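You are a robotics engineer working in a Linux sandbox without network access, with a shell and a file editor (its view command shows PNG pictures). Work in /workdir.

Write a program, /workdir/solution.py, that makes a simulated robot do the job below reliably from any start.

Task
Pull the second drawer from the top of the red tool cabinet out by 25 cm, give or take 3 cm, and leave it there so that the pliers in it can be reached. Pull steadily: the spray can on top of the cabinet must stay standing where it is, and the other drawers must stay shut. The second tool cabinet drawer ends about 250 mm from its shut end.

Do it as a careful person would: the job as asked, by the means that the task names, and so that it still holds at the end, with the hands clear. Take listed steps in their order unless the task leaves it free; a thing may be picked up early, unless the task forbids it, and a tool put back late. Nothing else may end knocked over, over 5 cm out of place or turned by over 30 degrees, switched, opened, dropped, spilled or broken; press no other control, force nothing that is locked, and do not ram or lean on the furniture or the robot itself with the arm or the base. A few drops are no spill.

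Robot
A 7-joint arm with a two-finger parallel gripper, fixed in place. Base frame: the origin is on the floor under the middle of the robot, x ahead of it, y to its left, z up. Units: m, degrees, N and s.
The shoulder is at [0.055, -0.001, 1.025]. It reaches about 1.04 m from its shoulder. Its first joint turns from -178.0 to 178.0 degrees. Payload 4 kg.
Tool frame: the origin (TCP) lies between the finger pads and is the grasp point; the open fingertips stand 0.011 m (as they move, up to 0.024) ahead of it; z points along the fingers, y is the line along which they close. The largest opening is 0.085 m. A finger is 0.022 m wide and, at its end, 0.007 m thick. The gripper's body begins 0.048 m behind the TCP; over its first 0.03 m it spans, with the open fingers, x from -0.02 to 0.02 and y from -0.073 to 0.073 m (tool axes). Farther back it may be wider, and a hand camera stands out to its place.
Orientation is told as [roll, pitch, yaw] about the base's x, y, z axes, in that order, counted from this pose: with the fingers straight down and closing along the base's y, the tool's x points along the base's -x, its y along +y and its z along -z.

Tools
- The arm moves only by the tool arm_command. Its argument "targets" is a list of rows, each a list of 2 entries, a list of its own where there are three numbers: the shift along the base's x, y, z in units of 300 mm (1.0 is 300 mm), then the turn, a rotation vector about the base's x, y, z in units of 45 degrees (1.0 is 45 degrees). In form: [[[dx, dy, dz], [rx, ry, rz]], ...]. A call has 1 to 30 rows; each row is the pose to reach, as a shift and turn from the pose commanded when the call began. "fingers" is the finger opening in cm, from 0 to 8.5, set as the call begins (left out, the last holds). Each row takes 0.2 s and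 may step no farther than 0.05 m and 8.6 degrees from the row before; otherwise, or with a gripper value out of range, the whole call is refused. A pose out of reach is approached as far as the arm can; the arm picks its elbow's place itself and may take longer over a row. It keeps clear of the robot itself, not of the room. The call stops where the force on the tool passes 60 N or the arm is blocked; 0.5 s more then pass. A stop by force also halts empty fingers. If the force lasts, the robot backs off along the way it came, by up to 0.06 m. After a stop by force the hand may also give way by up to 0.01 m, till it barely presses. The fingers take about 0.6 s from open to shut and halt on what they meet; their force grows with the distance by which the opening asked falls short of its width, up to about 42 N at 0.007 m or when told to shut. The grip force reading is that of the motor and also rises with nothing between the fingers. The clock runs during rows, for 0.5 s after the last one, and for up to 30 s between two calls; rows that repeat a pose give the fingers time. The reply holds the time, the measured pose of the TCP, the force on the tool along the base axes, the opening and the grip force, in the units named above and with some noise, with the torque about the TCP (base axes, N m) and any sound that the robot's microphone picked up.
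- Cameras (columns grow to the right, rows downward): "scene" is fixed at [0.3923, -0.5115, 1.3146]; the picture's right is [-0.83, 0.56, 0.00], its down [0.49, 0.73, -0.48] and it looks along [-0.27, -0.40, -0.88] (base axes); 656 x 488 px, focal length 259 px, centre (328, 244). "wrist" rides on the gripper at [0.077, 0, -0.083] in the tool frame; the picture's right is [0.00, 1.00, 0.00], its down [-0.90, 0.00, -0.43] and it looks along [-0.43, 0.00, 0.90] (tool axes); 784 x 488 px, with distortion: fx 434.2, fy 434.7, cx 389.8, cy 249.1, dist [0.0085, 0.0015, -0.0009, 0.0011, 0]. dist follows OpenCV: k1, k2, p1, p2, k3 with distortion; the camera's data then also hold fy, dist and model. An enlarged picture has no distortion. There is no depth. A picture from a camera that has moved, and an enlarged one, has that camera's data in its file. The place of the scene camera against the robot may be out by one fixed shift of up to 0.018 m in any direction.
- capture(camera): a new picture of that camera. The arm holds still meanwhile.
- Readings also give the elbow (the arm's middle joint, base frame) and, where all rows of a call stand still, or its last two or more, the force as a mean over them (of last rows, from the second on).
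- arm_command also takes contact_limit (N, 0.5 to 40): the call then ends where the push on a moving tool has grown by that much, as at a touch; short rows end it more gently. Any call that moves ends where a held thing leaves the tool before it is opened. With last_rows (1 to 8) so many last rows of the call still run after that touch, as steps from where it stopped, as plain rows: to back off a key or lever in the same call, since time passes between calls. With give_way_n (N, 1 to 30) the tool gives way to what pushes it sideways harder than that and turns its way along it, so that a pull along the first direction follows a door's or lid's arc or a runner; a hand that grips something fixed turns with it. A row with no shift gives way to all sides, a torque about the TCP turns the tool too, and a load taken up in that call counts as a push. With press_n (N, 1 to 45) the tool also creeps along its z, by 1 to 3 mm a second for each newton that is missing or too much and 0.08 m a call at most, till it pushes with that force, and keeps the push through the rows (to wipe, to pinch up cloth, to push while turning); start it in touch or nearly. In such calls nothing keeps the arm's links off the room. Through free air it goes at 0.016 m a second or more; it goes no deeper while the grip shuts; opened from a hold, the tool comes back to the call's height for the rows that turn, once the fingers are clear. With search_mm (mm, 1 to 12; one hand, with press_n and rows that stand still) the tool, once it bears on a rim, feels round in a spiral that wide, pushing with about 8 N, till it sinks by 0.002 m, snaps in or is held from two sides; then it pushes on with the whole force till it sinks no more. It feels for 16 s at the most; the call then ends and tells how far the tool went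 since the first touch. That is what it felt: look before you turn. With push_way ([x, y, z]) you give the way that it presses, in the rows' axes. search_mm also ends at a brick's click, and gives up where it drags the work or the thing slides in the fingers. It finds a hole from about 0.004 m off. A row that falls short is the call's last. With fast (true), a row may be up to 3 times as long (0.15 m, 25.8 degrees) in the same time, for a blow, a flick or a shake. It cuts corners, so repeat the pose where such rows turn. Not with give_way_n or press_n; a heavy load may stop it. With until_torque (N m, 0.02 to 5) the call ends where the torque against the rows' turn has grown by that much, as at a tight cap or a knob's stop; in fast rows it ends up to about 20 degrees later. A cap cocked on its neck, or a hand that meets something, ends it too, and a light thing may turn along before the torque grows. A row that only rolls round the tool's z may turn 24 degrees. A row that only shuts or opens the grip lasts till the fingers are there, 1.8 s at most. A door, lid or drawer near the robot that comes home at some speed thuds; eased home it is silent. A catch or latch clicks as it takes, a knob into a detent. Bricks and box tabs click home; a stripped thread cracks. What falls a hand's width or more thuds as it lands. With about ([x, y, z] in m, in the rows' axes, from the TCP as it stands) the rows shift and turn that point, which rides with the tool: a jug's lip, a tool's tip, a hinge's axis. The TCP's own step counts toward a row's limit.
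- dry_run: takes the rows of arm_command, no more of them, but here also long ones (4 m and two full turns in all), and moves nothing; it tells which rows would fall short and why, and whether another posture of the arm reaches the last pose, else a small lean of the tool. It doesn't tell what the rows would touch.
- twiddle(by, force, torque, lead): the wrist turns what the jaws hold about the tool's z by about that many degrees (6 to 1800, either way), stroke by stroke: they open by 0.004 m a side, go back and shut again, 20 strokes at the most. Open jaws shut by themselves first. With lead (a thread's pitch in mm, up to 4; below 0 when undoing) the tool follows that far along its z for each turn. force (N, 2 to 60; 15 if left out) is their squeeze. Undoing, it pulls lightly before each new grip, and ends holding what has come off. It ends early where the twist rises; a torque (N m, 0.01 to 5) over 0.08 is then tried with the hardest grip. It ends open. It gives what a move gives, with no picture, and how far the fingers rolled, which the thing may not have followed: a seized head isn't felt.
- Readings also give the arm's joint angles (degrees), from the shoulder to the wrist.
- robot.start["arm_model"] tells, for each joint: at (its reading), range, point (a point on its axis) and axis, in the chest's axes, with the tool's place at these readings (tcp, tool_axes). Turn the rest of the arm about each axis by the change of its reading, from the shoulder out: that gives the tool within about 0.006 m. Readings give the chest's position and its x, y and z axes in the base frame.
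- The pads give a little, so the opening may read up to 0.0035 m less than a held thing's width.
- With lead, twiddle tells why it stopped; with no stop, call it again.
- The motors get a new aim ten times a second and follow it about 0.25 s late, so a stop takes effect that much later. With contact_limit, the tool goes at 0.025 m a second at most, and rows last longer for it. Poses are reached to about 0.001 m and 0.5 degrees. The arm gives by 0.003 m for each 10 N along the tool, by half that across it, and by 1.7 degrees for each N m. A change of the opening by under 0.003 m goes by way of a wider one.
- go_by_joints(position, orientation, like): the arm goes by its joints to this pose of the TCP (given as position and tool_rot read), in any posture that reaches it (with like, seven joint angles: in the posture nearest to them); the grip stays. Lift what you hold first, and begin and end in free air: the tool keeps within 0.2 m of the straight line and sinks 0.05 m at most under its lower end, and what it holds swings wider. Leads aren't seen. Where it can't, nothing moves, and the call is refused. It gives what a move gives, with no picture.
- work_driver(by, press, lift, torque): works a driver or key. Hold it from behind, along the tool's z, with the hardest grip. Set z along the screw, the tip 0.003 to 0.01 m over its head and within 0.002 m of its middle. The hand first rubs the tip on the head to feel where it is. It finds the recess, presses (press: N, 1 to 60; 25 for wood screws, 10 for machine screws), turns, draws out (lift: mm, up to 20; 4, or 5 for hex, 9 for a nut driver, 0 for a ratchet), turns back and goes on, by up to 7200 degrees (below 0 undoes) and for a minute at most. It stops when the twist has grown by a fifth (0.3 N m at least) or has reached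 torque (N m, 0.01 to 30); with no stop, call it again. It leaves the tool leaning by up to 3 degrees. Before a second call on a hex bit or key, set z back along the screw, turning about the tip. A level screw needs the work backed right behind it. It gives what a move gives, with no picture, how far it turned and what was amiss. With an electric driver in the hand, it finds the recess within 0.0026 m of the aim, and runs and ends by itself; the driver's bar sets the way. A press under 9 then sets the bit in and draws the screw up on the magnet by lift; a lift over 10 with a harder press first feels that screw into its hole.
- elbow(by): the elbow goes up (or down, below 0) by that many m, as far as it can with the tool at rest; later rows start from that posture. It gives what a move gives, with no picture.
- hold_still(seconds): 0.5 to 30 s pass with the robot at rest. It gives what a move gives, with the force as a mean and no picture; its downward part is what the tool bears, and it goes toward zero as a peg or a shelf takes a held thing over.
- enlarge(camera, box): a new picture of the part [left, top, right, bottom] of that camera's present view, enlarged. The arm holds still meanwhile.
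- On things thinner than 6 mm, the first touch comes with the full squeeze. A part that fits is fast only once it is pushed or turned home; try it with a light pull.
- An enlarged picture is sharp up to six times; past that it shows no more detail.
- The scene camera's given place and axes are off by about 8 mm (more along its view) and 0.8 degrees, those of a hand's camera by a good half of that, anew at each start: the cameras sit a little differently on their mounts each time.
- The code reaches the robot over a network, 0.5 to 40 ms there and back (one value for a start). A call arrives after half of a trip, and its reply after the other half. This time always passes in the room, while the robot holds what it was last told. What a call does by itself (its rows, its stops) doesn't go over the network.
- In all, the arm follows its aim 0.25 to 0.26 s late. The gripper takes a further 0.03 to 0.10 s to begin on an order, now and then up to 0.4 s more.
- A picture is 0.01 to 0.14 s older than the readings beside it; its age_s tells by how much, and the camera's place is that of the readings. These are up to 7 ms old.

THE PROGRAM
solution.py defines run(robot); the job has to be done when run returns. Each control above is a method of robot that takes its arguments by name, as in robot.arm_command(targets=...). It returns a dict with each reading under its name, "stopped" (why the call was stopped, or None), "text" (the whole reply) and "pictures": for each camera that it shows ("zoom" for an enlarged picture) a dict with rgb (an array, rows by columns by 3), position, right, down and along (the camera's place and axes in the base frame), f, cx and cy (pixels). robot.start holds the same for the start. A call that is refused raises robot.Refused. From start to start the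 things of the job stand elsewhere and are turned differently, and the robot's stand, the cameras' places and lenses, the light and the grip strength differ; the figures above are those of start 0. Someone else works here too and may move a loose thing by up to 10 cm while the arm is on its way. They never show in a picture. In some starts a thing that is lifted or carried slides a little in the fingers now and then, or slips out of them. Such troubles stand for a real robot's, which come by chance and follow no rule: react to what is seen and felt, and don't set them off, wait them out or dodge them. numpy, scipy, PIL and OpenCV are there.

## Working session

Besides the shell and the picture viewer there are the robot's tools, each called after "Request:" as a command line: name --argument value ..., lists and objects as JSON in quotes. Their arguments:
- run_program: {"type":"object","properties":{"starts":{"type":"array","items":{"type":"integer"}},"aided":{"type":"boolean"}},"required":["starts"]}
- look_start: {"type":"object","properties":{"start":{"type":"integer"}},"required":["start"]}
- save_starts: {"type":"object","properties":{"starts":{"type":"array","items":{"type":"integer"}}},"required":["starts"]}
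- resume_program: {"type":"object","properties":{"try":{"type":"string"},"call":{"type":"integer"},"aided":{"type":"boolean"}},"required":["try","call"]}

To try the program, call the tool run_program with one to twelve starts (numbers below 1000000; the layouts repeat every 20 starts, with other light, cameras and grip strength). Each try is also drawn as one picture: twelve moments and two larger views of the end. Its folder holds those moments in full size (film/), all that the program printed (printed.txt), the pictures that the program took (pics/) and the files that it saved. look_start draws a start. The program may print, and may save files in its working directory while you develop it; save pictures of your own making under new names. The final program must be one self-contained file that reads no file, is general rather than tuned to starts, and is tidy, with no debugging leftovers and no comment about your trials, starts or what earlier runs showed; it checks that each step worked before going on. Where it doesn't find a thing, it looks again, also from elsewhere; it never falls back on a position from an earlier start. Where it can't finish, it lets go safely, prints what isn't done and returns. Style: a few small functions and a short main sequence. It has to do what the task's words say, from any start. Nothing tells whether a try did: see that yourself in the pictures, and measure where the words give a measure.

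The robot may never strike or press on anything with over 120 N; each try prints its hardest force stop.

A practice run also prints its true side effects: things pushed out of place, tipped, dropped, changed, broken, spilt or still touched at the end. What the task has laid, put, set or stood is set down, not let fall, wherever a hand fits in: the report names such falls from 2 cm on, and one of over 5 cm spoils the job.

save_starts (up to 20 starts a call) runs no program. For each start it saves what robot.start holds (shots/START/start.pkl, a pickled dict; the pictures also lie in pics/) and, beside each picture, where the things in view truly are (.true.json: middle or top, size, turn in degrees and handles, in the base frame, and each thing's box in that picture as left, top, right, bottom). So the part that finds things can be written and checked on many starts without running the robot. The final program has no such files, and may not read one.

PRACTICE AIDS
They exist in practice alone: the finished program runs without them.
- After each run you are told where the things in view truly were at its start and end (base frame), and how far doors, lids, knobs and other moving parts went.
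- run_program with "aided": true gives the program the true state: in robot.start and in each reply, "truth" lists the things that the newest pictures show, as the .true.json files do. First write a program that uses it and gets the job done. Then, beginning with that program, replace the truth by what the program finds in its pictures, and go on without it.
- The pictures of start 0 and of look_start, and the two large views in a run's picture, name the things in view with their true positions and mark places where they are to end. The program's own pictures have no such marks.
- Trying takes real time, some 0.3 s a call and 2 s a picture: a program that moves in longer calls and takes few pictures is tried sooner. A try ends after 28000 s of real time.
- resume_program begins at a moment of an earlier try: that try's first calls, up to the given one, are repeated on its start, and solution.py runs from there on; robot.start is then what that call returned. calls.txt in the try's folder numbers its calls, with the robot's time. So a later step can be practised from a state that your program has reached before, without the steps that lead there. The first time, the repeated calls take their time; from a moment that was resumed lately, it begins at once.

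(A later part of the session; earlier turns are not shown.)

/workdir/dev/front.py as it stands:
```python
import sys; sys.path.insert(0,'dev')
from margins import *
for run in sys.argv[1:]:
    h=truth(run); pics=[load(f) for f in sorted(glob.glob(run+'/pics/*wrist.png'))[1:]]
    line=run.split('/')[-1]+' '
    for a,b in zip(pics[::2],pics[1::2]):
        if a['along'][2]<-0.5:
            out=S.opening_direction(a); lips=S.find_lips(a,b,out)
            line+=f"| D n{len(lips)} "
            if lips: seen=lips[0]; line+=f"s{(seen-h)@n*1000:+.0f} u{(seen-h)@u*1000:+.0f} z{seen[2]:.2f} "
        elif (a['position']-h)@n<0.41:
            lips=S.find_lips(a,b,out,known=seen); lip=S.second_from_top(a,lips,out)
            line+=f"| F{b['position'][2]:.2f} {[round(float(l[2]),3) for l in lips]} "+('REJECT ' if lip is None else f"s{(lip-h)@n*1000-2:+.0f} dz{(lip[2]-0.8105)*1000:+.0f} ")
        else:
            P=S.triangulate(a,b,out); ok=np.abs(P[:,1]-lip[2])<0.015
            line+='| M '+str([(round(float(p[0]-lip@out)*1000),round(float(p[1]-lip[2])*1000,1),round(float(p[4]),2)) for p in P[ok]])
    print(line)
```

Request:
run_program --starts '[1018,8,1004,13,1076,1046,1034,57915,1030,1067,1014,1007]' --aided true

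```text
start 1018: the program ran to its end; ended at 64 s after 41 calls; force stops 0; side effects: none; picture: runs/022_start1018/film.png
truly, at the start (base frame, m): second tool cabinet drawer middle [0.404, -0.828, 0.779], slid to 0.0 (shut 0.0, open 0.375); spray can middle [0.3, -0.951, 1.049], turned -165.0 degrees
truly, at the end (base frame, m): second tool cabinet drawer middle [0.229, -0.653, 0.779], slid to 0.2472 (shut 0.0, open 0.375); spray can middle [0.3, -0.951, 1.049], turned -165.0 degrees; pliers middle [0.276, -0.741, 0.766], turned -102.0 degrees
truly, parts that move: second tool cabinet drawer slides from 0 (shut) to 375 (open) mm: 0 at the start, 0 to 247.2 on the way, 247.2 at the end; top tool cabinet drawer slides from 0 (shut) to 375 (open) mm: 0 at the start, 0 to 0 on the way, 0 at the end; third tool cabinet drawer slides from 0 (shut) to 375 (open) mm: 0 at the start, 0 to 0 on the way, 0 at the end; fourth tool cabinet drawer slides from 0 (shut) to 375 (open) mm: 0 at the start, 0 to 0 on the way, 0 at the end; fifth tool cabinet drawer slides from 0 (shut) to 375 (open) mm: 0 at the start, 0 to 0 on the way, 0 at the end
Done: the second drawer stands 248 mm out.
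min [-130.0, 4.0, -11.0, 70.0, -128.0, 72.0, -138.0] max [-13.0, 78.0, 46.0, 113.0, -3.0, 101.0, 99.0] moves 21

start 8: the program ran to its end; ended at 67 s after 41 calls; force stops 0; side effects: none; picture: runs/022_start8/film.png
truly, at the start (base frame, m): second tool cabinet drawer middle [0.369, -0.864, 0.779], slid to 0.0 (shut 0.0, open 0.375); spray can middle [0.128, -0.986, 1.049], turned -31.0 degrees; right steel cupboard door middle [0.846, -0.227, 0.92], turned to 0.0 degrees (shut 0.0, open 105.0)
truly, at the end (base frame, m): second tool cabinet drawer middle [0.194, -0.689, 0.779], slid to 0.2474 (shut 0.0, open 0.375); spray can middle [0.128, -0.986, 1.049], turned -31.0 degrees; pliers middle [0.241, -0.776, 0.766], turned -102.0 degrees
truly, parts that move: second tool cabinet drawer slides from 0 (shut) to 375 (open) mm: 0 at the start, 0 to 247.4 on the way, 247.4 at the end; right steel cupboard door turns from 0 (shut) to 105 (open) degrees: 0 at the start, 0 to 0 on the way, 0 at the end; top tool cabinet drawer slides from 0 (shut) to 375 (open) mm: 0 at the start, 0 to 0 on the way, 0 at the end; third tool cabinet drawer slides from 0 (shut) to 375 (open) mm: 0 at the start, 0 to 0 on the way, 0 at the end; fourth tool cabinet drawer slides from 0 (shut) to 375 (open) mm: 0 at the start, 0 to 0 on the way, 0 at the end; fifth tool cabinet drawer slides from 0 (shut) to 375 (open) mm: 0 at the start, 0 to 0 on the way, 0 at the end
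Done: the second drawer stands 248 mm out.
min [-130.0, 2.0, -9.0, 69.0, -124.0, 68.0, -136.0] max [-20.0, 79.0, 38.0, 109.0, -2.0, 100.0, 91.0] moves 21

start 1004: the program ran to its end; ended at 66 s after 41 calls; force stops 0; side effects: none; picture: runs/022_start1004/film.png
truly, at the start (base frame, m): second tool cabinet drawer middle [0.368, -0.864, 0.779], slid to 0.0 (shut 0.0, open 0.375); spray can middle [0.145, -1.051, 1.049], turned -144.0 degrees; right steel cupboard door middle [0.846, -0.227, 0.92], turned to 0.0 degrees (shut 0.0, open 105.0)
truly, at the end (base frame, m): second tool cabinet drawer middle [0.195, -0.69, 0.779], slid to 0.2456 (shut 0.0, open 0.375); spray can middle [0.145, -1.051, 1.049], turned -144.0 degrees; pliers middle [0.242, -0.777, 0.766], turned -102.0 degrees
truly, parts that move: second tool cabinet drawer slides from 0 (shut) to 375 (open) mm: 0 at the start, 0 to 245.7 on the way, 245.6 at the end; right steel cupboard door turns from 0 (shut) to 105 (open) degrees: 0 at the start, 0 to 0 on the way, 0 at the end; top tool cabinet drawer slides from 0 (shut) to 375 (open) mm: 0 at the start, 0 to 0 on the way, 0 at the end; third tool cabinet drawer slides from 0 (shut) to 375 (open) mm: 0 at the start, 0 to 0 on the way, 0 at the end; fourth tool cabinet drawer slides from 0 (shut) to 375 (open) mm: 0 at the start, 0 to 0 on the way, 0 at the end; fifth tool cabinet drawer slides from 0 (shut) to 375 (open) mm: 0 at the start, 0 to 0 on the way, 0 at the end
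Done: the second drawer stands 249 mm out.
min [-130.0, 11.0, -8.0, 64.0, -124.0, 70.0, -140.0] max [-9.0, 79.0, 45.0, 105.0, -7.0, 100.0, 89.0] moves 21

start 13: the program ran to its end; ended at 65 s after 41 calls; force stops 0; side effects: none; picture: runs/022_start13/film.png
truly, at the start (base frame, m): second tool cabinet drawer middle [0.368, -0.864, 0.779], slid to 0.0 (shut 0.0, open 0.375); spray can middle [0.233, -1.024, 1.049], turned -96.0 degrees; right steel cupboard door middle [0.846, -0.227, 0.92], turned to 0.0 degrees (shut 0.0, open 105.0)
truly, at the end (base frame, m): second tool cabinet drawer middle [0.194, -0.689, 0.779], slid to 0.2468 (shut 0.0, open 0.375); spray can middle [0.233, -1.024, 1.049], turned -96.0 degrees; pliers middle [0.241, -0.776, 0.766], turned -102.0 degrees
truly, parts that move: second tool cabinet drawer slides from 0 (shut) to 375 (open) mm: 0 at the start, 0 to 246.8 on the way, 246.8 at the end; right steel cupboard door turns from 0 (shut) to 105 (open) degrees: 0 at the start, 0 to 0 on the way, 0 at the end; top tool cabinet drawer slides from 0 (shut) to 375 (open) mm: 0 at the start, 0 to 0 on the way, 0 at the end; third tool cabinet drawer slides from 0 (shut) to 375 (open) mm: 0 at the start, 0 to 0 on the way, 0 at the end; fourth tool cabinet drawer slides from 0 (shut) to 375 (open) mm: 0 at the start, 0 to 0 on the way, 0 at the end; fifth tool cabinet drawer slides from 0 (shut) to 375 (open) mm: 0 at the start, 0 to 0 on the way, 0 at the end
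Done: the second drawer stands 247 mm out.
min [-130.0, 6.0, -9.0, 66.0, -125.0, 70.0, -138.0] max [-19.0, 79.0, 38.0, 107.0, -4.0, 100.0, 91.0] moves 21

start 1076: the program ran to its end; ended at 66 s after 41 calls; force stops 0; side effects: none; picture: runs/022_start1076/film.png
truly, at the start (base frame, m): second tool cabinet drawer middle [0.439, -0.793, 0.779], slid to 0.0 (shut 0.0, open 0.375); spray can middle [0.262, -0.933, 1.049], turned -7.0 degrees
truly, at the end (base frame, m): second tool cabinet drawer middle [0.264, -0.618, 0.779], slid to 0.2471 (shut 0.0, open 0.375); spray can middle [0.262, -0.933, 1.049], turned -7.0 degrees; pliers middle [0.312, -0.705, 0.766], turned -102.0 degrees
truly, parts that move: second tool cabinet drawer slides from 0 (shut) to 375 (open) mm: 0 at the start, 0 to 247.1 on the way, 247.1 at the end; top tool cabinet drawer slides from 0 (shut) to 375 (open) mm: 0 at the start, 0 to 0 on the way, 0 at the end; third tool cabinet drawer slides from 0 (shut) to 375 (open) mm: 0 at the start, 0 to 0 on the way, 0 at the end; fourth tool cabinet drawer slides from 0 (shut) to 375 (open) mm: 0 at the start, 0 to 0 on the way, 0 at the end; fifth tool cabinet drawer slides from 0 (shut) to 375 (open) mm: 0 at the start, 0 to 0 on the way, 0 at the end
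Done: the second drawer stands 248 mm out.
min [-131.0, -1.0, -13.0, 76.0, -134.0, 70.0, -138.0] max [-16.0, 78.0, 43.0, 123.0, 1.0, 100.0, 110.0] moves 21

start 1046: the program ran to its end; ended at 65 s after 41 calls; force stops 0; side effects: none; picture: runs/022_start1046/film.png
truly, at the start (base frame, m): second tool cabinet drawer middle [0.439, -0.793, 0.779], slid to 0.0 (shut 0.0, open 0.375); spray can middle [0.286, -0.965, 1.049], turned 141.0 degrees
truly, at the end (base frame, m): second tool cabinet drawer middle [0.264, -0.618, 0.779], slid to 0.2478 (shut 0.0, open 0.375); spray can middle [0.286, -0.965, 1.049], turned 141.0 degrees; pliers middle [0.311, -0.705, 0.766], turned -102.0 degrees
truly, parts that move: second tool cabinet drawer slides from 0 (shut) to 375 (open) mm: 0 at the start, 0 to 247.8 on the way, 247.8 at the end; top tool cabinet drawer slides from 0 (shut) to 375 (open) mm: 0 at the start, 0 to 0 on the way, 0 at the end; third tool cabinet drawer slides from 0 (shut) to 375 (open) mm: 0 at the start, 0 to 0 on the way, 0 at the end; fourth tool cabinet drawer slides from 0 (shut) to 375 (open) mm: 0 at the start, 0 to 0 on the way, 0 at the end; fifth tool cabinet drawer slides from 0 (shut) to 375 (open) mm: 0 at the start, 0 to 0 on the way, 0 at the end
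Done: the second drawer stands 245 mm out.
min [-132.0, 1.0, -13.0, 73.0, -135.0, 75.0, -142.0] max [-5.0, 79.0, 51.0, 124.0, -1.0, 101.0, 112.0] moves 21

start 1034: the program ran to its end; ended at 66 s after 41 calls; force stops 0; side effects: none; picture: runs/022_start1034/film.png
truly, at the start (base frame, m): second tool cabinet drawer middle [0.404, -0.828, 0.779], slid to 0.0 (shut 0.0, open 0.375); spray can middle [0.147, -0.957, 1.049], turned 66.0 degrees
truly, at the end (base frame, m): second tool cabinet drawer middle [0.229, -0.654, 0.779], slid to 0.2469 (shut 0.0, open 0.375); spray can middle [0.147, -0.957, 1.049], turned 66.0 degrees; pliers middle [0.276, -0.741, 0.766], turned -102.0 degrees
truly, parts that move: second tool cabinet drawer slides from 0 (shut) to 375 (open) mm: 0 at the start, 0 to 246.9 on the way, 246.9 at the end; top tool cabinet drawer slides from 0 (shut) to 375 (open) mm: 0 at the start, 0 to 0 on the way, 0 at the end; third tool cabinet drawer slides from 0 (shut) to 375 (open) mm: 0 at the start, 0 to 0 on the way, 0 at the end; fourth tool cabinet drawer slides from 0 (shut) to 375 (open) mm: 0 at the start, 0 to 0 on the way, 0 at the end; fifth tool cabinet drawer slides from 0 (shut) to 375 (open) mm: 0 at the start, 0 to 0 on the way, 0 at the end
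Done: the second drawer stands 248 mm out.
min [-131.0, 0.0, -11.0, 73.0, -129.0, 72.0, -144.0] max [-9.0, 78.0, 49.0, 114.0, -0.0, 100.0, 99.0] moves 21

start 57915: the program ran to its end; ended at 65 s after 41 calls; force stops 0; side effects: none; picture: runs/022_start57915/film.png
truly, at the start (base frame, m): second tool cabinet drawer middle [0.404, -0.758, 0.779], slid to 0.0 (shut 0.0, open 0.375); spray can middle [0.205, -0.982, 1.049], turned -17.0 degrees
truly, at the end (base frame, m): second tool cabinet drawer middle [0.229, -0.583, 0.779], slid to 0.2471 (shut 0.0, open 0.375); spray can middle [0.205, -0.982, 1.049], turned -17.0 degrees; pliers middle [0.276, -0.67, 0.766], turned -102.0 degrees
truly, parts that move: second tool cabinet drawer slides from 0 (shut) to 375 (open) mm: 0 at the start, 0 to 247.1 on the way, 247.1 at the end; top tool cabinet drawer slides from 0 (shut) to 375 (open) mm: 0 at the start, 0 to 0 on the way, 0 at the end; third tool cabinet drawer slides from 0 (shut) to 375 (open) mm: 0 at the start, 0 to 0 on the way, 0 at the end; fourth tool cabinet drawer slides from 0 (shut) to 375 (open) mm: 0 at the start, 0 to 0 on the way, 0 at the end; fifth tool cabinet drawer slides from 0 (shut) to 375 (open) mm: 0 at the start, 0 to 0 on the way, 0 at the end
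Done: the second drawer stands 250 mm out.
min [-136.0, -11.0, -15.0, 75.0, -128.0, 77.0, -144.0] max [3.0, 78.0, 63.0, 123.0, 8.0, 101.0, 112.0] moves 21

start 1030: the program ran to its end; ended at 62 s after 35 calls; force stops 0; side effects: none; picture: runs/022_start1030/film.png
truly, at the start (base frame, m): second tool cabinet drawer middle [0.404, -0.899, 0.779], slid to 0.0 (shut 0.0, open 0.375); spray can middle [0.275, -0.995, 1.049], turned -67.0 degrees
truly, at the end (base frame, m): second tool cabinet drawer middle [0.23, -0.725, 0.779], slid to 0.2457 (shut 0.0, open 0.375); spray can middle [0.275, -0.995, 1.049], turned -67.0 degrees; pliers middle [0.277, -0.812, 0.766], turned -102.0 degrees
truly, parts that move: second tool cabinet drawer slides from 0 (shut) to 375 (open) mm: 0 at the start, 0 to 245.7 on the way, 245.7 at the end; top tool cabinet drawer slides from 0 (shut) to 375 (open) mm: 0 at the start, 0 to 0 on the way, 0 at the end; third tool cabinet drawer slides from 0 (shut) to 375 (open) mm: 0 at the start, 0 to 0 on the way, 0 at the end; fourth tool cabinet drawer slides from 0 (shut) to 375 (open) mm: 0 at the start, 0 to 0 on the way, 0 at the end; fifth tool cabinet drawer slides from 0 (shut) to 375 (open) mm: 0 at the start, 0 to 0 on the way, 0 at the end
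Done: the second drawer stands 242 mm out.
min [-128.0, 23.0, -10.0, 62.0, -128.0, 65.0, -92.0] max [-90.0, 80.0, 9.0, 106.0, 1.0, 97.0, 90.0] moves 19

start 1067: the program ran to its end; ended at 62 s after 35 calls; force stops 0; side effects: none; picture: runs/022_start1067/film.png
truly, at the start (base frame, m): second tool cabinet drawer middle [0.404, -0.828, 0.779], slid to 0.0 (shut 0.0, open 0.375); spray can middle [0.337, -0.988, 1.049], turned 89.0 degrees
truly, at the end (base frame, m): second tool cabinet drawer middle [0.229, -0.654, 0.779], slid to 0.2467 (shut 0.0, open 0.375); spray can middle [0.337, -0.988, 1.049], turned 89.0 degrees; pliers middle [0.277, -0.741, 0.766], turned -102.0 degrees
truly, parts that move: second tool cabinet drawer slides from 0 (shut) to 375 (open) mm: 0 at the start, 0 to 246.7 on the way, 246.7 at the end; top tool cabinet drawer slides from 0 (shut) to 375 (open) mm: 0 at the start, 0 to 0 on the way, 0 at the end; third tool cabinet drawer slides from 0 (shut) to 375 (open) mm: 0 at the start, 0 to 0 on the way, 0 at the end; fourth tool cabinet drawer slides from 0 (shut) to 375 (open) mm: 0 at the start, 0 to 0 on the way, 0 at the end; fifth tool cabinet drawer slides from 0 (shut) to 375 (open) mm: 0 at the start, 0 to 0 on the way, 0 at the end
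Done: the second drawer stands 247 mm out.
min [-130.0, 20.0, -10.0, 75.0, -129.0, 72.0, -86.0] max [-82.0, 78.0, 21.0, 114.0, -5.0, 100.0, 98.0] moves 19

start 1014: the program ran to its end; ended at 68 s after 47 calls; force stops 0; side effects: none; picture: runs/022_start1014/film.png
truly, at the start (base frame, m): second tool cabinet drawer middle [0.404, -0.828, 0.779], slid to 0.0 (shut 0.0, open 0.375); spray can middle [0.147, -0.957, 1.049], turned 66.0 degrees
truly, at the end (base frame, m): second tool cabinet drawer middle [0.229, -0.653, 0.779], slid to 0.2477 (shut 0.0, open 0.375); spray can middle [0.147, -0.957, 1.049], turned 66.0 degrees; pliers middle [0.276, -0.74, 0.766], turned -102.0 degrees
truly, parts that move: second tool cabinet drawer slides from 0 (shut) to 375 (open) mm: 0 at the start, 0 to 247.7 on the way, 247.7 at the end; top tool cabinet drawer slides from 0 (shut) to 375 (open) mm: 0 at the start, 0 to 0 on the way, 0 at the end; third tool cabinet drawer slides from 0 (shut) to 375 (open) mm: 0 at the start, 0 to 0 on the way, 0 at the end; fourth tool cabinet drawer slides from 0 (shut) to 375 (open) mm: 0 at the start, 0 to 0 on the way, 0 at the end; fifth tool cabinet drawer slides from 0 (shut) to 375 (open) mm: 0 at the start, 0 to 0 on the way, 0 at the end
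Done: the second drawer stands 248 mm out.
min [-129.0, -6.0, -10.0, 64.0, -130.0, 73.0, -107.0] max [-71.0, 78.0, 14.0, 115.0, 1.0, 100.0, 99.0] moves 23

start 1007: the program ran to its end; ended at 60 s after 35 calls; force stops 0; side effects: none; picture: runs/022_start1007/film.png
truly, at the start (base frame, m): second tool cabinet drawer middle [0.404, -0.828, 0.779], slid to 0.0 (shut 0.0, open 0.375); spray can middle [0.337, -0.988, 1.049], turned 89.0 degrees
truly, at the end (base frame, m): second tool cabinet drawer middle [0.229, -0.654, 0.779], slid to 0.247 (shut 0.0, open 0.375); spray can middle [0.337, -0.988, 1.049], turned 89.0 degrees; pliers middle [0.276, -0.741, 0.766], turned -102.0 degrees
truly, parts that move: second tool cabinet drawer slides from 0 (shut) to 375 (open) mm: 0 at the start, 0 to 247 on the way, 247 at the end; top tool cabinet drawer slides from 0 (shut) to 375 (open) mm: 0 at the start, 0 to 0 on the way, 0 at the end; third tool cabinet drawer slides from 0 (shut) to 375 (open) mm: 0 at the start, 0 to 0 on the way, 0 at the end; fourth tool cabinet drawer slides from 0 (shut) to 375 (open) mm: 0 at the start, 0 to 0 on the way, 0 at the end; fifth tool cabinet drawer slides from 0 (shut) to 375 (open) mm: 0 at the start, 0 to 0 on the way, 0 at the end
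Done: the second drawer stands 249 mm out.
min [-130.0, -1.0, -9.0, 75.0, -129.0, 73.0, -150.0] max [-6.0, 78.0, 50.0, 114.0, 0.0, 100.0, 100.0] moves 19
```

```bash
cd /workdir && python3 dev/front.py runs/022_*
```

```text
022_start1004 | D n3 s-2 u-144 z0.72 | D n5 s-1 u+6 z0.82 | D n5 s-1 u+5 z0.82 | F0.87 [0.907, 0.814, 0.722, 0.623, 0.525] s+4 dz+3 | M [(249, -0.0, 0.95)]
022_start1007 | D n6 s+0 u-78 z0.81 | D n7 s+2 u+7 z0.90 | F0.95 [0.903, 0.812, 0.715, 0.618] s-2 dz+1 | M [(249, -1.7, 0.86)]
022_start1014 | D n5 s+2 u+4 z0.80 | D n6 s+1 u-1 z0.90 | F0.95 [0.903, 0.81, 0.713, 0.619] REJECT | F1.02 [0.905, 0.809, 0.717] REJECT | F0.88 [0.904, 0.81, 0.718, 0.623, 0.53] s-9 dz-0 | M [(248, -1.2, 0.88)]
022_start1018 | D n2 s+3 u-144 z0.81 | D n5 s+2 u+10 z0.80 | D n5 s+5 u+5 z0.81 | F0.86 [0.905, 0.812, 0.72, 0.624, 0.527] s-5 dz+2 | M [(248, -0.2, 0.86)]
022_start1030 | D n3 s+7 u-2 z0.64 | D n5 s+1 u-6 z0.82 | F0.87 [0.907, 0.814, 0.718, 0.632, 0.543] s+4 dz+3 | M [(242, -0.9, 0.86)]
022_start1034 | D n3 s+5 u-161 z0.81 | D n4 s+7 u-21 z0.81 | D n5 s+3 u+2 z0.81 | F0.86 [0.899, 0.806, 0.714, 0.618, 0.521] s-1 dz-4 | M [(248, -0.6, 0.81)]
022_start1046 | D n4 s+5 u-106 z0.81 | D n5 s+2 u+2 z0.81 | D n5 s+5 u-5 z0.81 | F0.86 [0.899, 0.806, 0.714, 0.622, 0.533] s+7 dz-4 | M [(245, 1.2, 0.83)]
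022_start1067 | D n3 s+1 u+8 z0.63 | D n4 s-1 u+6 z0.82 | F0.87 [0.911, 0.818, 0.725, 0.629, 0.536] s+2 dz+7 | M [(247, -0.8, 0.98)]
022_start1076 | D n3 s+10 u-141 z0.82 | D n5 s+8 u+4 z0.82 | D n6 s+12 u+1 z0.82 | F0.87 [0.9, 0.807, 0.713, 0.62, 0.525] s+3 dz-4 | M [(248, -0.3, 0.76), (249, -0.0, 0.2)]
022_start13 | D n2 s-2 u-181 z0.72 | D n5 s-1 u-2 z0.81 | D n5 s-0 u-2 z0.81 | F0.86 [0.905, 0.812, 0.718, 0.624, 0.529] s-1 dz+1 | M [(247, -0.7, 0.92)]
022_start57915 | D n2 s+2 u-131 z0.81 | D n5 s+2 u+6 z0.81 | D n5 s+1 u+6 z0.81 | F0.86 [0.906, 0.812, 0.719, 0.623, 0.525] s-5 dz+1 | M [(250, 0.0, 0.87)]
022_start8 | D n1 s-720 u+432 z-1.48 | D n5 s+1 u-7 z0.82 | D n5 s+3 u+1 z0.82 | F0.87 [0.906, 0.812, 0.718, 0.625, 0.531] s+2 dz+1 | M [(248, -1.1, 0.9)]
```

```bash
cd /workdir && cat -n dev/v3.py
```

```text
     1	"""Pull the second drawer of the red tool cabinet out by 25 cm and leave it there.
     2	
     3	Each drawer has a level metal pull whose lip hangs down before the red front. The
     4	wrist camera finds the lips by their lower edges, from two places at a time. The hand
     5	pinches the second lip from above and below, draws it out and measures the result.
     6	Throughout, `out` is the level unit vector along which the drawers open.
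     7	"""
     8	from contextlib import suppress
     9	
    10	import cv2
    11	import numpy as np
    12	from scipy.spatial.transform import Rotation
    13	
    14	UP = np.array([0.0, 0.0, 1.0])
    15	FINGERS_DOWN = np.diag([-1.0, 1.0, -1.0])  # tool axes at zero roll, pitch and yaw
    16	ELBOW_UP = [50, 0, 110, -90, 90, 75]       # degrees, joints 2 to 7 with the hand level and across the arm
    17	TRAVEL = 0.25       # m, how far the drawer is to stand out
    18	TOLERANCE = 0.015   # m, a larger miss is corrected
    19	LIP_HEIGHT = 0.024  # m
    20	FINGERTIP = 0.024   # m, from the TCP to the tips of the shut fingers
    21	BITE = 0.025        # m, how far the fingertips reach past the lip's face
    22	ASIDE = 0.06        # m, sidestep for a view of the front, as the camera looks aslant
    23	OPENING = 6.5       # cm, takes one lip and stays clear of its neighbours
    24	RED = 0.33          # least redness of the cabinet's paint
    25	
    26	
    27	class NotDone(Exception):
    28	    """The job can't be carried on."""
    29	
    30	
    31	class Arm:
    32	    """Smooth moves to poses in the base frame."""
    33	
    34	    def __init__(self, robot):
    35	        self.robot = robot
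    36	        self.reading = robot.start
    37	
    38	    @property
    39	    def position(self):
    40	        return np.array(self.reading["position"], float)
    41	
    42	    @property
    43	    def axes(self):
    44	        turn = Rotation.from_euler("xyz", self.reading["tool_rot"], degrees=True)
    45	        return turn.as_matrix() @ FINGERS_DOWN
    46	
    47	    def way_to(self, position, axes):
    48	        """The shift (m) and turn (degrees) that are left to a pose."""
    49	        return position - self.position, Rotation.from_matrix(axes @ self.axes.T).as_rotvec(degrees=True)
    50	
    51	    def glide(self, position, axes=None, speed=0.15, **options):
    52	        """Go straight to a pose, easing in and out. False if the call was stopped."""
    53	        shift, turn = self.way_to(position, self.axes if axes is None else axes)
    54	        seconds = max(np.linalg.norm(shift) / speed, np.linalg.norm(turn) / 25)
    55	        t = np.linspace(0, 1, int(np.clip(np.ceil(seconds / 0.2), 3, 30)) + 1)[1:]
    56	        rows = [[(s * shift / 0.3).tolist(), (s * turn / 45).tolist()] for s in t * t * (3 - 2 * t)]
    57	        self.reading = self.robot.arm_command(targets=rows, **options)
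    58	        return not self.reading["stopped"]
    59	
    60	    def move(self, position, axes, **options):
    61	        """Glide through what should be free air, and make sure of having arrived."""
    62	        if not self.glide(position, axes, **options):
    63	            raise NotDone(f"the arm was held up ({self.reading['stopped']})")
    64	        shift, turn = self.way_to(position, axes)
    65	        if np.linalg.norm(shift) > 0.01 or np.linalg.norm(turn) > 4:
    66	            raise NotDone("a pose was out of the arm's reach")
    67	
    68	    def swing(self, position, axes):
    69	        """Go to a pose by the joints, into a posture that leaves them room; straight where that is refused."""
    70	        wrist = position - 0.3 * axes[:, 2]
    71	        like = [float(np.degrees(np.arctan2(wrist[1], wrist[0]))), *ELBOW_UP]
    72	        angles = Rotation.from_matrix(axes @ FINGERS_DOWN).as_euler("xyz", degrees=True)
    73	        with suppress(self.robot.Refused):
    74	            self.reading = self.robot.go_by_joints(position=position.tolist(), orientation=angles.tolist(), like=like)
    75	        self.move(position, axes)
    76	
    77	    def grip(self, fingers, **options):
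    78	        """Set the opening (cm) on the spot and return the width reached (m)."""
    79	        rows = [[[0, 0, 0], [0, 0, 0]]] * 8
    80	        self.reading = self.robot.arm_command(targets=rows, fingers=fingers, **options)
    81	        return self.reading["grip_width"]
    82	
    83	    def look(self, position, axes):
    84	        """A wrist picture taken at rest in the given pose."""
    85	        self.move(position, axes)
    86	        self.reading = self.robot.hold_still(seconds=0.5)
    87	        return self.robot.capture(camera="wrist")["pictures"]["wrist"]
    88	
    89	
    90	# ---------------------------------------------------------------- seeing
    91	
    92	def unit(vectors):
    93	    return vectors / np.linalg.norm(vectors, axis=-1, keepdims=True)
    94	
    95	
    96	def optics(pic):
    97	    """Camera matrix, distortion and the camera's axes as rows."""
    98	    matrix = np.array([[pic["f"], 0, pic["cx"]], [0, pic.get("fy", pic["f"]), pic["cy"]], [0, 0, 1.0]])
    99	    return matrix, np.array(pic.get("dist", [0] * 5), float), np.array([pic["right"], pic["down"], pic["along"]])
   100	
   101	
   102	def to_rays(pic, pixels):
   103	    matrix, dist, axes = optics(pic)
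   104	    xy = cv2.undistortPoints(np.array(pixels, float)[:, None], matrix, dist)[:, 0]
   105	    return unit(np.column_stack([xy, np.ones(len(xy))]) @ axes)
   106	
   107	
   108	def to_pixels(pic, points):
   109	    matrix, dist, axes = optics(pic)
   110	    return cv2.projectPoints((points - pic["position"]) @ axes.T, np.zeros(3), np.zeros(3), matrix, dist)[0][:, 0]
   111	
   112	
   113	def median_colour(pic, pixels):
   114	    samples = cv2.remap(pic["rgb"], pixels[:, None].astype(np.float32), None, cv2.INTER_LINEAR)
   115	    return np.median(samples[:, 0], axis=0)
   116	
   117	
   118	def redness(rgb):
   119	    return (rgb[0] - max(rgb[1:])) / (rgb[0] + 10)
   120	
   121	
   122	def lower_edges(pic):
   123	    """Straight edges with red paint under them and bright metal above, as pairs of end rays."""
   124	    segments = cv2.createLineSegmentDetector().detect(pic["rgb"][..., 1].copy())[0]
   125	    edges = []
   126	    for a, b in [] if segments is None else segments.reshape(-1, 2, 2):
   127	        if np.linalg.norm(b - a) < 40:
   128	            continue
   129	        aside = 3 * unit(np.array([b[1] - a[1], a[0] - b[0]]))
   130	        ray_a, ray_b, ray_aside = to_rays(pic, [a, b, a + aside])
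   131	        normal = unit(np.cross(ray_a, ray_b))
   132	        upward = aside * np.sign((normal @ ray_aside) * normal[2])
   133	        above, below = (median_colour(pic, np.linspace(a, b, 20) + step) for step in (upward, -upward))
   134	        upright = abs(normal[2]) < 0.15
   135	        if not upright and redness(below) > RED > redness(above) and above[1] > 1.5 * below[1]:
   136	            edges.append((ray_a, ray_b))
   137	    return np.reshape(edges, (-1, 2, 3))
   138	
   139	
   140	def opening_direction(pic):
   141	    """`out`, from the level direction that most of the edges share; None without such edges."""
   142	    edges = lower_edges(pic)
   143	    if len(edges) < 2:
   144	        return None
   145	    normals = np.cross(edges[:, 0], edges[:, 1])
   146	    angles = np.radians(np.arange(0, 180, 0.1))
   147	    directions = np.column_stack([np.cos(angles), np.sin(angles), 0 * angles])
   148	    votes = np.exp(-(directions @ unit(normals).T / 0.01) ** 2) * np.linalg.norm(normals, axis=1)
   149	    best = votes.sum(axis=1).argmax()
   150	    out = np.cross(directions[best], UP)
   151	    out = -out if votes[best] @ (edges[:, 0] @ out) > 0 else out
   152	    return out if len(front_edges(pic, out)) >= 2 else None
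   153	
   154	
   155	def front_edges(pic, out):
   156	    """The edges that run along the front, their rays scaled to come 1 m nearer to it."""
   157	    edges = lower_edges(pic)
   158	    along = np.abs(unit(np.cross(edges[:, 0], edges[:, 1])) @ np.cross(UP, out)) < 0.03
   159	    edges = edges[along & (edges @ out < -0.05).all(axis=1)]
   160	    return edges / -(edges @ out)[..., None]
   161	
   162	
   163	def rough_lip(pic, out):
   164	    """A guess from one picture: the lowest edge in view, taken to be half as high as the camera."""
   165	    ray = min(front_edges(pic, out).mean(axis=1), key=lambda ray: ray[2])
   166	    return pic["position"] + ray * pic["position"][2] / 2 / max(-ray[2], 1.0)
   167	
   168	
   169	def triangulate(first, second, out):
   170	    """Every way to pair the edges of two pictures: rows of (offset, height, left, right, weight)."""
   171	    side = np.cross(UP, out)
   172	    eye_a, eye_b = first["position"], second["position"]
   173	    baseline = eye_b - eye_a
   174	    edges_b = front_edges(second, out)
   175	    pairs = []
   176	    for a in front_edges(first, out):
   177	        for b in edges_b:
   178	            slope_a, slope_b = a[:, 2].mean(), b[:, 2].mean()
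   179	            if abs(slope_a - slope_b) < 0.01:
   180	                continue
   181	            distance = (baseline[2] + slope_b * (baseline @ out)) / (slope_a - slope_b)
   182	            ends_a, ends_b = eye_a + distance * a, eye_b + (distance + baseline @ out) * b
   183	            lefts, rights = np.sort([ends_a @ side, ends_b @ side], axis=1).T
   184	            overlap = rights.min() - lefts.max()
   185	            if 0.1 < distance < 1.2 and overlap > 0:
   186	                pairs.append((ends_a[0] @ out, ends_a[:, 2].mean(), lefts.min(), rights.max(), overlap / distance))
   187	    return np.reshape(pairs, (-1, 5))
   188	
   189	
   190	def find_lips(first, second, out, known=None):
   191	    """Middles of the lower edges of the lips that stand in one upright plane, top first.
   192	
   193	    A `known` lip tells about where that plane is, and where the lips have their middle.
   194	    """
   195	    side = np.cross(UP, out)
   196	    pairs = triangulate(first, second, out)
   197	    if known is not None:
   198	        pairs = pairs[np.abs(pairs[:, 0] - known @ out) < 0.1]
   199	    if not len(pairs):
   200	        return []
   201	    distances = first["position"] @ out - pairs[:, 0]
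   202	    coplanar = np.abs(distances / distances[:, None] - 1) < 0.04
   203	    offsets, heights, lefts, rights, _ = pairs[coplanar[(coplanar @ pairs[:, 4]).argmax()]].T
   204	    middle = (lefts.min() + rights.max()) / 2 if known is None else known @ side
   205	    heights = np.sort(heights)[::-1]
   206	    groups = np.split(heights, np.flatnonzero(-np.diff(heights) > LIP_HEIGHT) + 1)
   207	    return [np.median(offsets) * out + middle * side + np.median(group) * UP for group in groups]
   208	
   209	
   210	def nothing_above(pic, lip, pitch, out):
   211	    """Whether the place where a drawer over this lip would be is in view and free of red."""
   212	    stretch = np.outer(np.linspace(-0.12, 0.08, 25), np.cross(UP, out))
   213	    for rise in np.linspace(1.0, 1.6, 12) * pitch:
   214	        pixels = to_pixels(pic, lip + rise * UP + stretch)
   215	        in_view = ((pixels >= 0) & (pixels < pic["rgb"].shape[1::-1])).all()
   216	        if not in_view or redness(median_colour(pic, pixels)) > RED:
   217	            return False
   218	    return True
   219	
   220	
   221	def second_from_top(pic, lips, out):
   222	    """The middle one of three evenly spaced lips with no drawer above them; None without such."""
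   223	    for top, second, third in zip(lips, lips[1:], lips[2:]):
   224	        pitch = top[2] - second[2]
   225	        if abs(pitch / (second[2] - third[2]) - 1) < 0.15 and nothing_above(pic, top, pitch, out):
   226	            return second
   227	    return None
   228	
   229	
   230	# ---------------------------------------------------------------- acting
   231	
   232	def facing(out):
   233	    """Tool axes with the fingers level toward the front, closing vertically."""
   234	    return np.column_stack([np.cross(UP, out), -UP, -out])
   235	
   236	
   237	def look_twice(arm, place, out):
   238	    """Two pictures of the front, the second from lower down."""
   239	    place = place + ASIDE * np.cross(UP, out)
   240	    return arm.look(place + 0.07 * UP, facing(out)), arm.look(place, facing(out))
   241	
   242	
   243	def find_cabinet(arm):
   244	    """Look down on the front until the hand is before its middle; gives `out` and the highest lip seen."""
   245	    place, axes = arm.position, arm.axes
   246	    for distance in (0.3, 0.3, 0.34, 0.27) * 3:
   247	        first = arm.look(place, axes)
   248	        out = opening_direction(first)
   249	        if out is None:
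   250	            axes = Rotation.from_rotvec(45 * UP, degrees=True).as_matrix() @ axes
   251	            continue
   252	        lips = find_lips(first, arm.look(place + 0.1 * out, axes), out)
   253	        seen = lips[0] if len(lips) >= 2 else rough_lip(first, out)
   254	        before_middle = np.append((seen + distance * out)[:2], place[2])
   255	        if len(lips) >= 3 and np.linalg.norm(before_middle - place) < 0.09:
   256	            return out, seen
   257	        place = before_middle
   258	    raise NotDone("the red tool cabinet wasn't found")
   259	
   260	
   261	def face_front(arm, out, seen):
   262	    """Turn the hand to the front, well clear of it."""
   263	    place = seen + 0.3 * out + ASIDE * np.cross(UP, out)
   264	    arm.swing(np.append(place[:2], arm.position[2] + 0.05), facing(out))
   265	
   266	
   267	def feel_lip(arm, lip, out):
   268	    """Touch the lip with shut fingers; gives the TCP's place for holding it, None if nothing is there."""
   269	    face = lip + LIP_HEIGHT / 2 * UP
   270	    arm.move(face + (FINGERTIP + 0.03) * out, facing(out), fingers=0)
   271	    missed = arm.glide(face + (FINGERTIP - 0.025) * out, speed=0.008, contact_limit=4)
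   272	    error = (arm.position - face) @ out - FINGERTIP
   273	    arm.move(arm.position + 0.04 * out, facing(out))
   274	    return None if missed or abs(error) > 0.025 else face + (error + FINGERTIP - BITE) * out
   275	
   276	
   277	def find_second_drawer(arm, out, seen):
   278	    """Count the lips from the top; gives the second one as seen, and the TCP's place for holding it."""
   279	    for rise in (0.05, 0.12, -0.02, 0.19, -0.08):
   280	        upper, lower = look_twice(arm, seen + 0.28 * out + rise * UP, out)
   281	        lip = second_from_top(upper, find_lips(upper, lower, out, known=seen), out)
   282	        if lip is not None:
   283	            hold = feel_lip(arm, lip, out)
   284	            if hold is not None:
   285	                return lip, hold
   286	            arm.grip(8.5)
   287	    raise NotDone("the second drawer's pull wasn't found")
   288	
   289	
   290	def take_hold(arm, hold, out):
   291	    """Slip the fingers over the lip and pinch it, letting the hand centre itself."""
   292	    arm.move(hold + 0.05 * out, facing(out), fingers=OPENING)
   293	    if not arm.glide(hold, speed=0.015, contact_limit=6):
   294	        return False
   295	    return abs(arm.grip(0, give_way_n=3) - LIP_HEIGHT) < 0.008
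   296	
   297	
   298	def let_go(arm):
   299	    """Open the fingers and draw them straight back. False if they didn't come free."""
   300	    opened = arm.grip(OPENING) > 2 * LIP_HEIGHT
   301	    return opened and arm.glide(arm.position - 0.06 * arm.axes[:, 2], speed=0.05)
   302	
   303	
   304	def measure_travel(arm, lip, out):
   305	    """How far the lip now stands out from its shut place, seen from clear of the drawer."""
   306	    for rise in (0.04, 0.01, 0.07):
   307	        pairs = triangulate(*look_twice(arm, lip + (TRAVEL + 0.12) * out + rise * UP, out), out)
   308	        travels = pairs[:, 0] - lip @ out
   309	        fits = (np.abs(pairs[:, 1] - lip[2]) < 0.007) & (travels > -0.02) & (travels < TRAVEL + 0.07)
   310	        if fits.any():
   311	            return travels[fits][pairs[fits, 4].argmax()]
   312	    raise NotDone("the drawer's pull was lost from sight, so its travel is unchecked")
   313	
   314	
   315	def open_drawer(arm, lip, hold, out):
   316	    """Draw the drawer out, taking hold anew while it stands wrong; gives the measured travel."""
   317	    travel = 0.0
   318	    for _ in range(4):
   319	        if take_hold(arm, hold + travel * out, out):
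   320	            arm.glide(arm.position + (TRAVEL - travel) * out, speed=0.04, give_way_n=6, contact_limit=30)
   321	        if not let_go(arm):
   322	            raise NotDone("the hand didn't come free of the pull")
   323	        travel = measure_travel(arm, lip, out)
   324	        if abs(travel - TRAVEL) <= TOLERANCE:
   325	            return travel
   326	    raise NotDone(f"the second drawer stands {travel * 1000:.0f} mm out instead of {TRAVEL * 1000:.0f}")
   327	
   328	
   329	def run(robot):
   330	    arm = Arm(robot)
   331	    try:
   332	        out, seen = find_cabinet(arm)
   333	        face_front(arm, out, seen)
   334	        lip, hold = find_second_drawer(arm, out, seen)
   335	        travel = open_drawer(arm, lip, hold, out)
   336	        print(f"Done: the second drawer stands {travel * 1000:.0f} mm out.")
   337	    except (NotDone, robot.Refused) as reason:
   338	        let_go(arm)
   339	        print(f"Not done: {reason}.")
```

```bash
cd /workdir && ls && cat dev/front.py && cat dev/logwrap.py && cat dev/sheet.py
```

```text
dev
pics
runs
shots
solution.py
start0
import sys; sys.path.insert(0,'dev')
from margins import *
for run in sys.argv[1:]:
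    h=truth(run); pics=[load(f) for f in sorted(glob.glob(run+'/pics/*wrist.png'))[1:]]
    line=run.split('/')[-1]+' '
    for a,b in zip(pics[::2],pics[1::2]):
        if a['along'][2]<-0.5:
            out=S.opening_direction(a); lips=S.find_lips(a,b,out)
            line+=f"| D n{len(lips)} "
            if lips: seen=lips[0]; line+=f"s{(seen-h)@n*1000:+.0f} u{(seen-h)@u*1000:+.0f} z{seen[2]:.2f} "
        elif (a['position']-h)@n<0.41:
            lips=S.find_lips(a,b,out,known=seen); lip=S.second_from_top(a,lips,out)
            line+=f"| F{b['position'][2]:.2f} {[round(float(l[2]),3) for l in lips]} "+('REJECT ' if lip is None else f"s{(lip-h)@n*1000-2:+.0f} dz{(lip[2]-0.8105)*1000:+.0f} ")
        else:
            P=S.triangulate(a,b,out); ok=np.abs(P[:,1]-lip[2])<0.015
            line+='| M '+str([(round(float(p[0]-lip@out)*1000),round(float(p[1]-lip[2])*1000,1),round(float(p[4]),2)) for p in P[ok]])
    print(line)


_run = run
class Logged:
    def __init__(s, robot):
        s.r, s.Refused, s.start = robot, robot.Refused, robot.start
        s.J = [robot.start['joint angles']]
        s.lines = [f"start {robot.start['position']} {robot.start['joint angles']}"]
    def __getattr__(s, name): return getattr(s.r, name)
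    def show(s, tag, r):
        s.J.append(r['joint angles'])
        s.lines.append(f"  {tag} {np.round(r['position'], 3)} {r['tool_rot']} {r['joint angles']} " + str([l[:230] for l in r['text'].split('\n') if 'reach' in l or 'stop' in l or 'short' in l] or ''))
        return r
    def arm_command(s, targets, **k): return s.show(len(targets), s.r.arm_command(targets=targets, **k))
    def elbow(s, **k):
        r = s.r.elbow(**k); s.lines.append(r['text'].split('\n')[0][:300] + str(r['stopped']))
        return s.show('ELBOW', r)
    def go_by_joints(s, **k):
        try: r = s.r.go_by_joints(**k)
        except s.Refused as e:
            print('REFUSED', e); raise
        s.lines.append(r['text'].split('\n')[0][:300] + str(r['stopped']))
        return s.show('ELBOW-JOINTS', r)
def run(robot):
    L = Logged(robot)
    _run(L)
    open('log.txt', 'w').write('\n'.join(L.lines))
    print('min', np.min(L.J, axis=0).round().tolist(), 'max', np.max(L.J, axis=0).round().tolist(), 'moves', len(L.J) - 1)
import sys, glob, json, numpy as np, cv2
sys.path.insert(0,'.')
import solution as S
def load(f):
    p=json.load(open(f[:-4]+'.json')); p={k:(np.array(v) if isinstance(v,list) else v) for k,v in p.items()}
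    p['rgb']=cv2.imread(f)[...,::-1].copy(); return p
def draw(p):
    im=p['rgb'].copy()
    for e in S.lower_edges(p):
        a,b=S.to_pixels(p,p['position']+e); cv2.line(im,tuple(a.astype(int)),tuple(b.astype(int)),(0,255,0),2)
    return cv2.resize(im,(490,305),interpolation=cv2.INTER_AREA)
if __name__=='__main__':
    ims=[draw(load(f)) for r in sys.argv[1:] for f in sorted(glob.glob(r+'/pics/*wrist.png'))[1:]]
    while len(ims)%4: ims.append(ims[0]*0)
    cv2.imwrite('pics/sheet.png',np.vstack([np.hstack(ims[k:k+4]) for k in range(0,len(ims),4)])[...,::-1])
```

```bash
cd /workdir && sed -i 's/for rise in (0.05, 0.12, -0.02, 0.19, -0.08):/for rise in (-0.02, 0.05, -0.08, 0.12, 0.19):/' dev/v3.py && cp dev/v3.py solution.py && grep -n "for rise" solution.py && python -c "import solution" && awk '{ if (length($0)>120) print FILENAME": "FNR": "length($0) }' solution.py; ls runs | tail -5
```

```text
213:    for rise in np.linspace(1.0, 1.6, 12) * pitch:
279:    for rise in (-0.02, 0.05, -0.08, 0.12, 0.19):
306:    for rise in (0.04, 0.01, 0.07):
022_start1067
022_start1076
022_start13
022_start57915
022_start8
```

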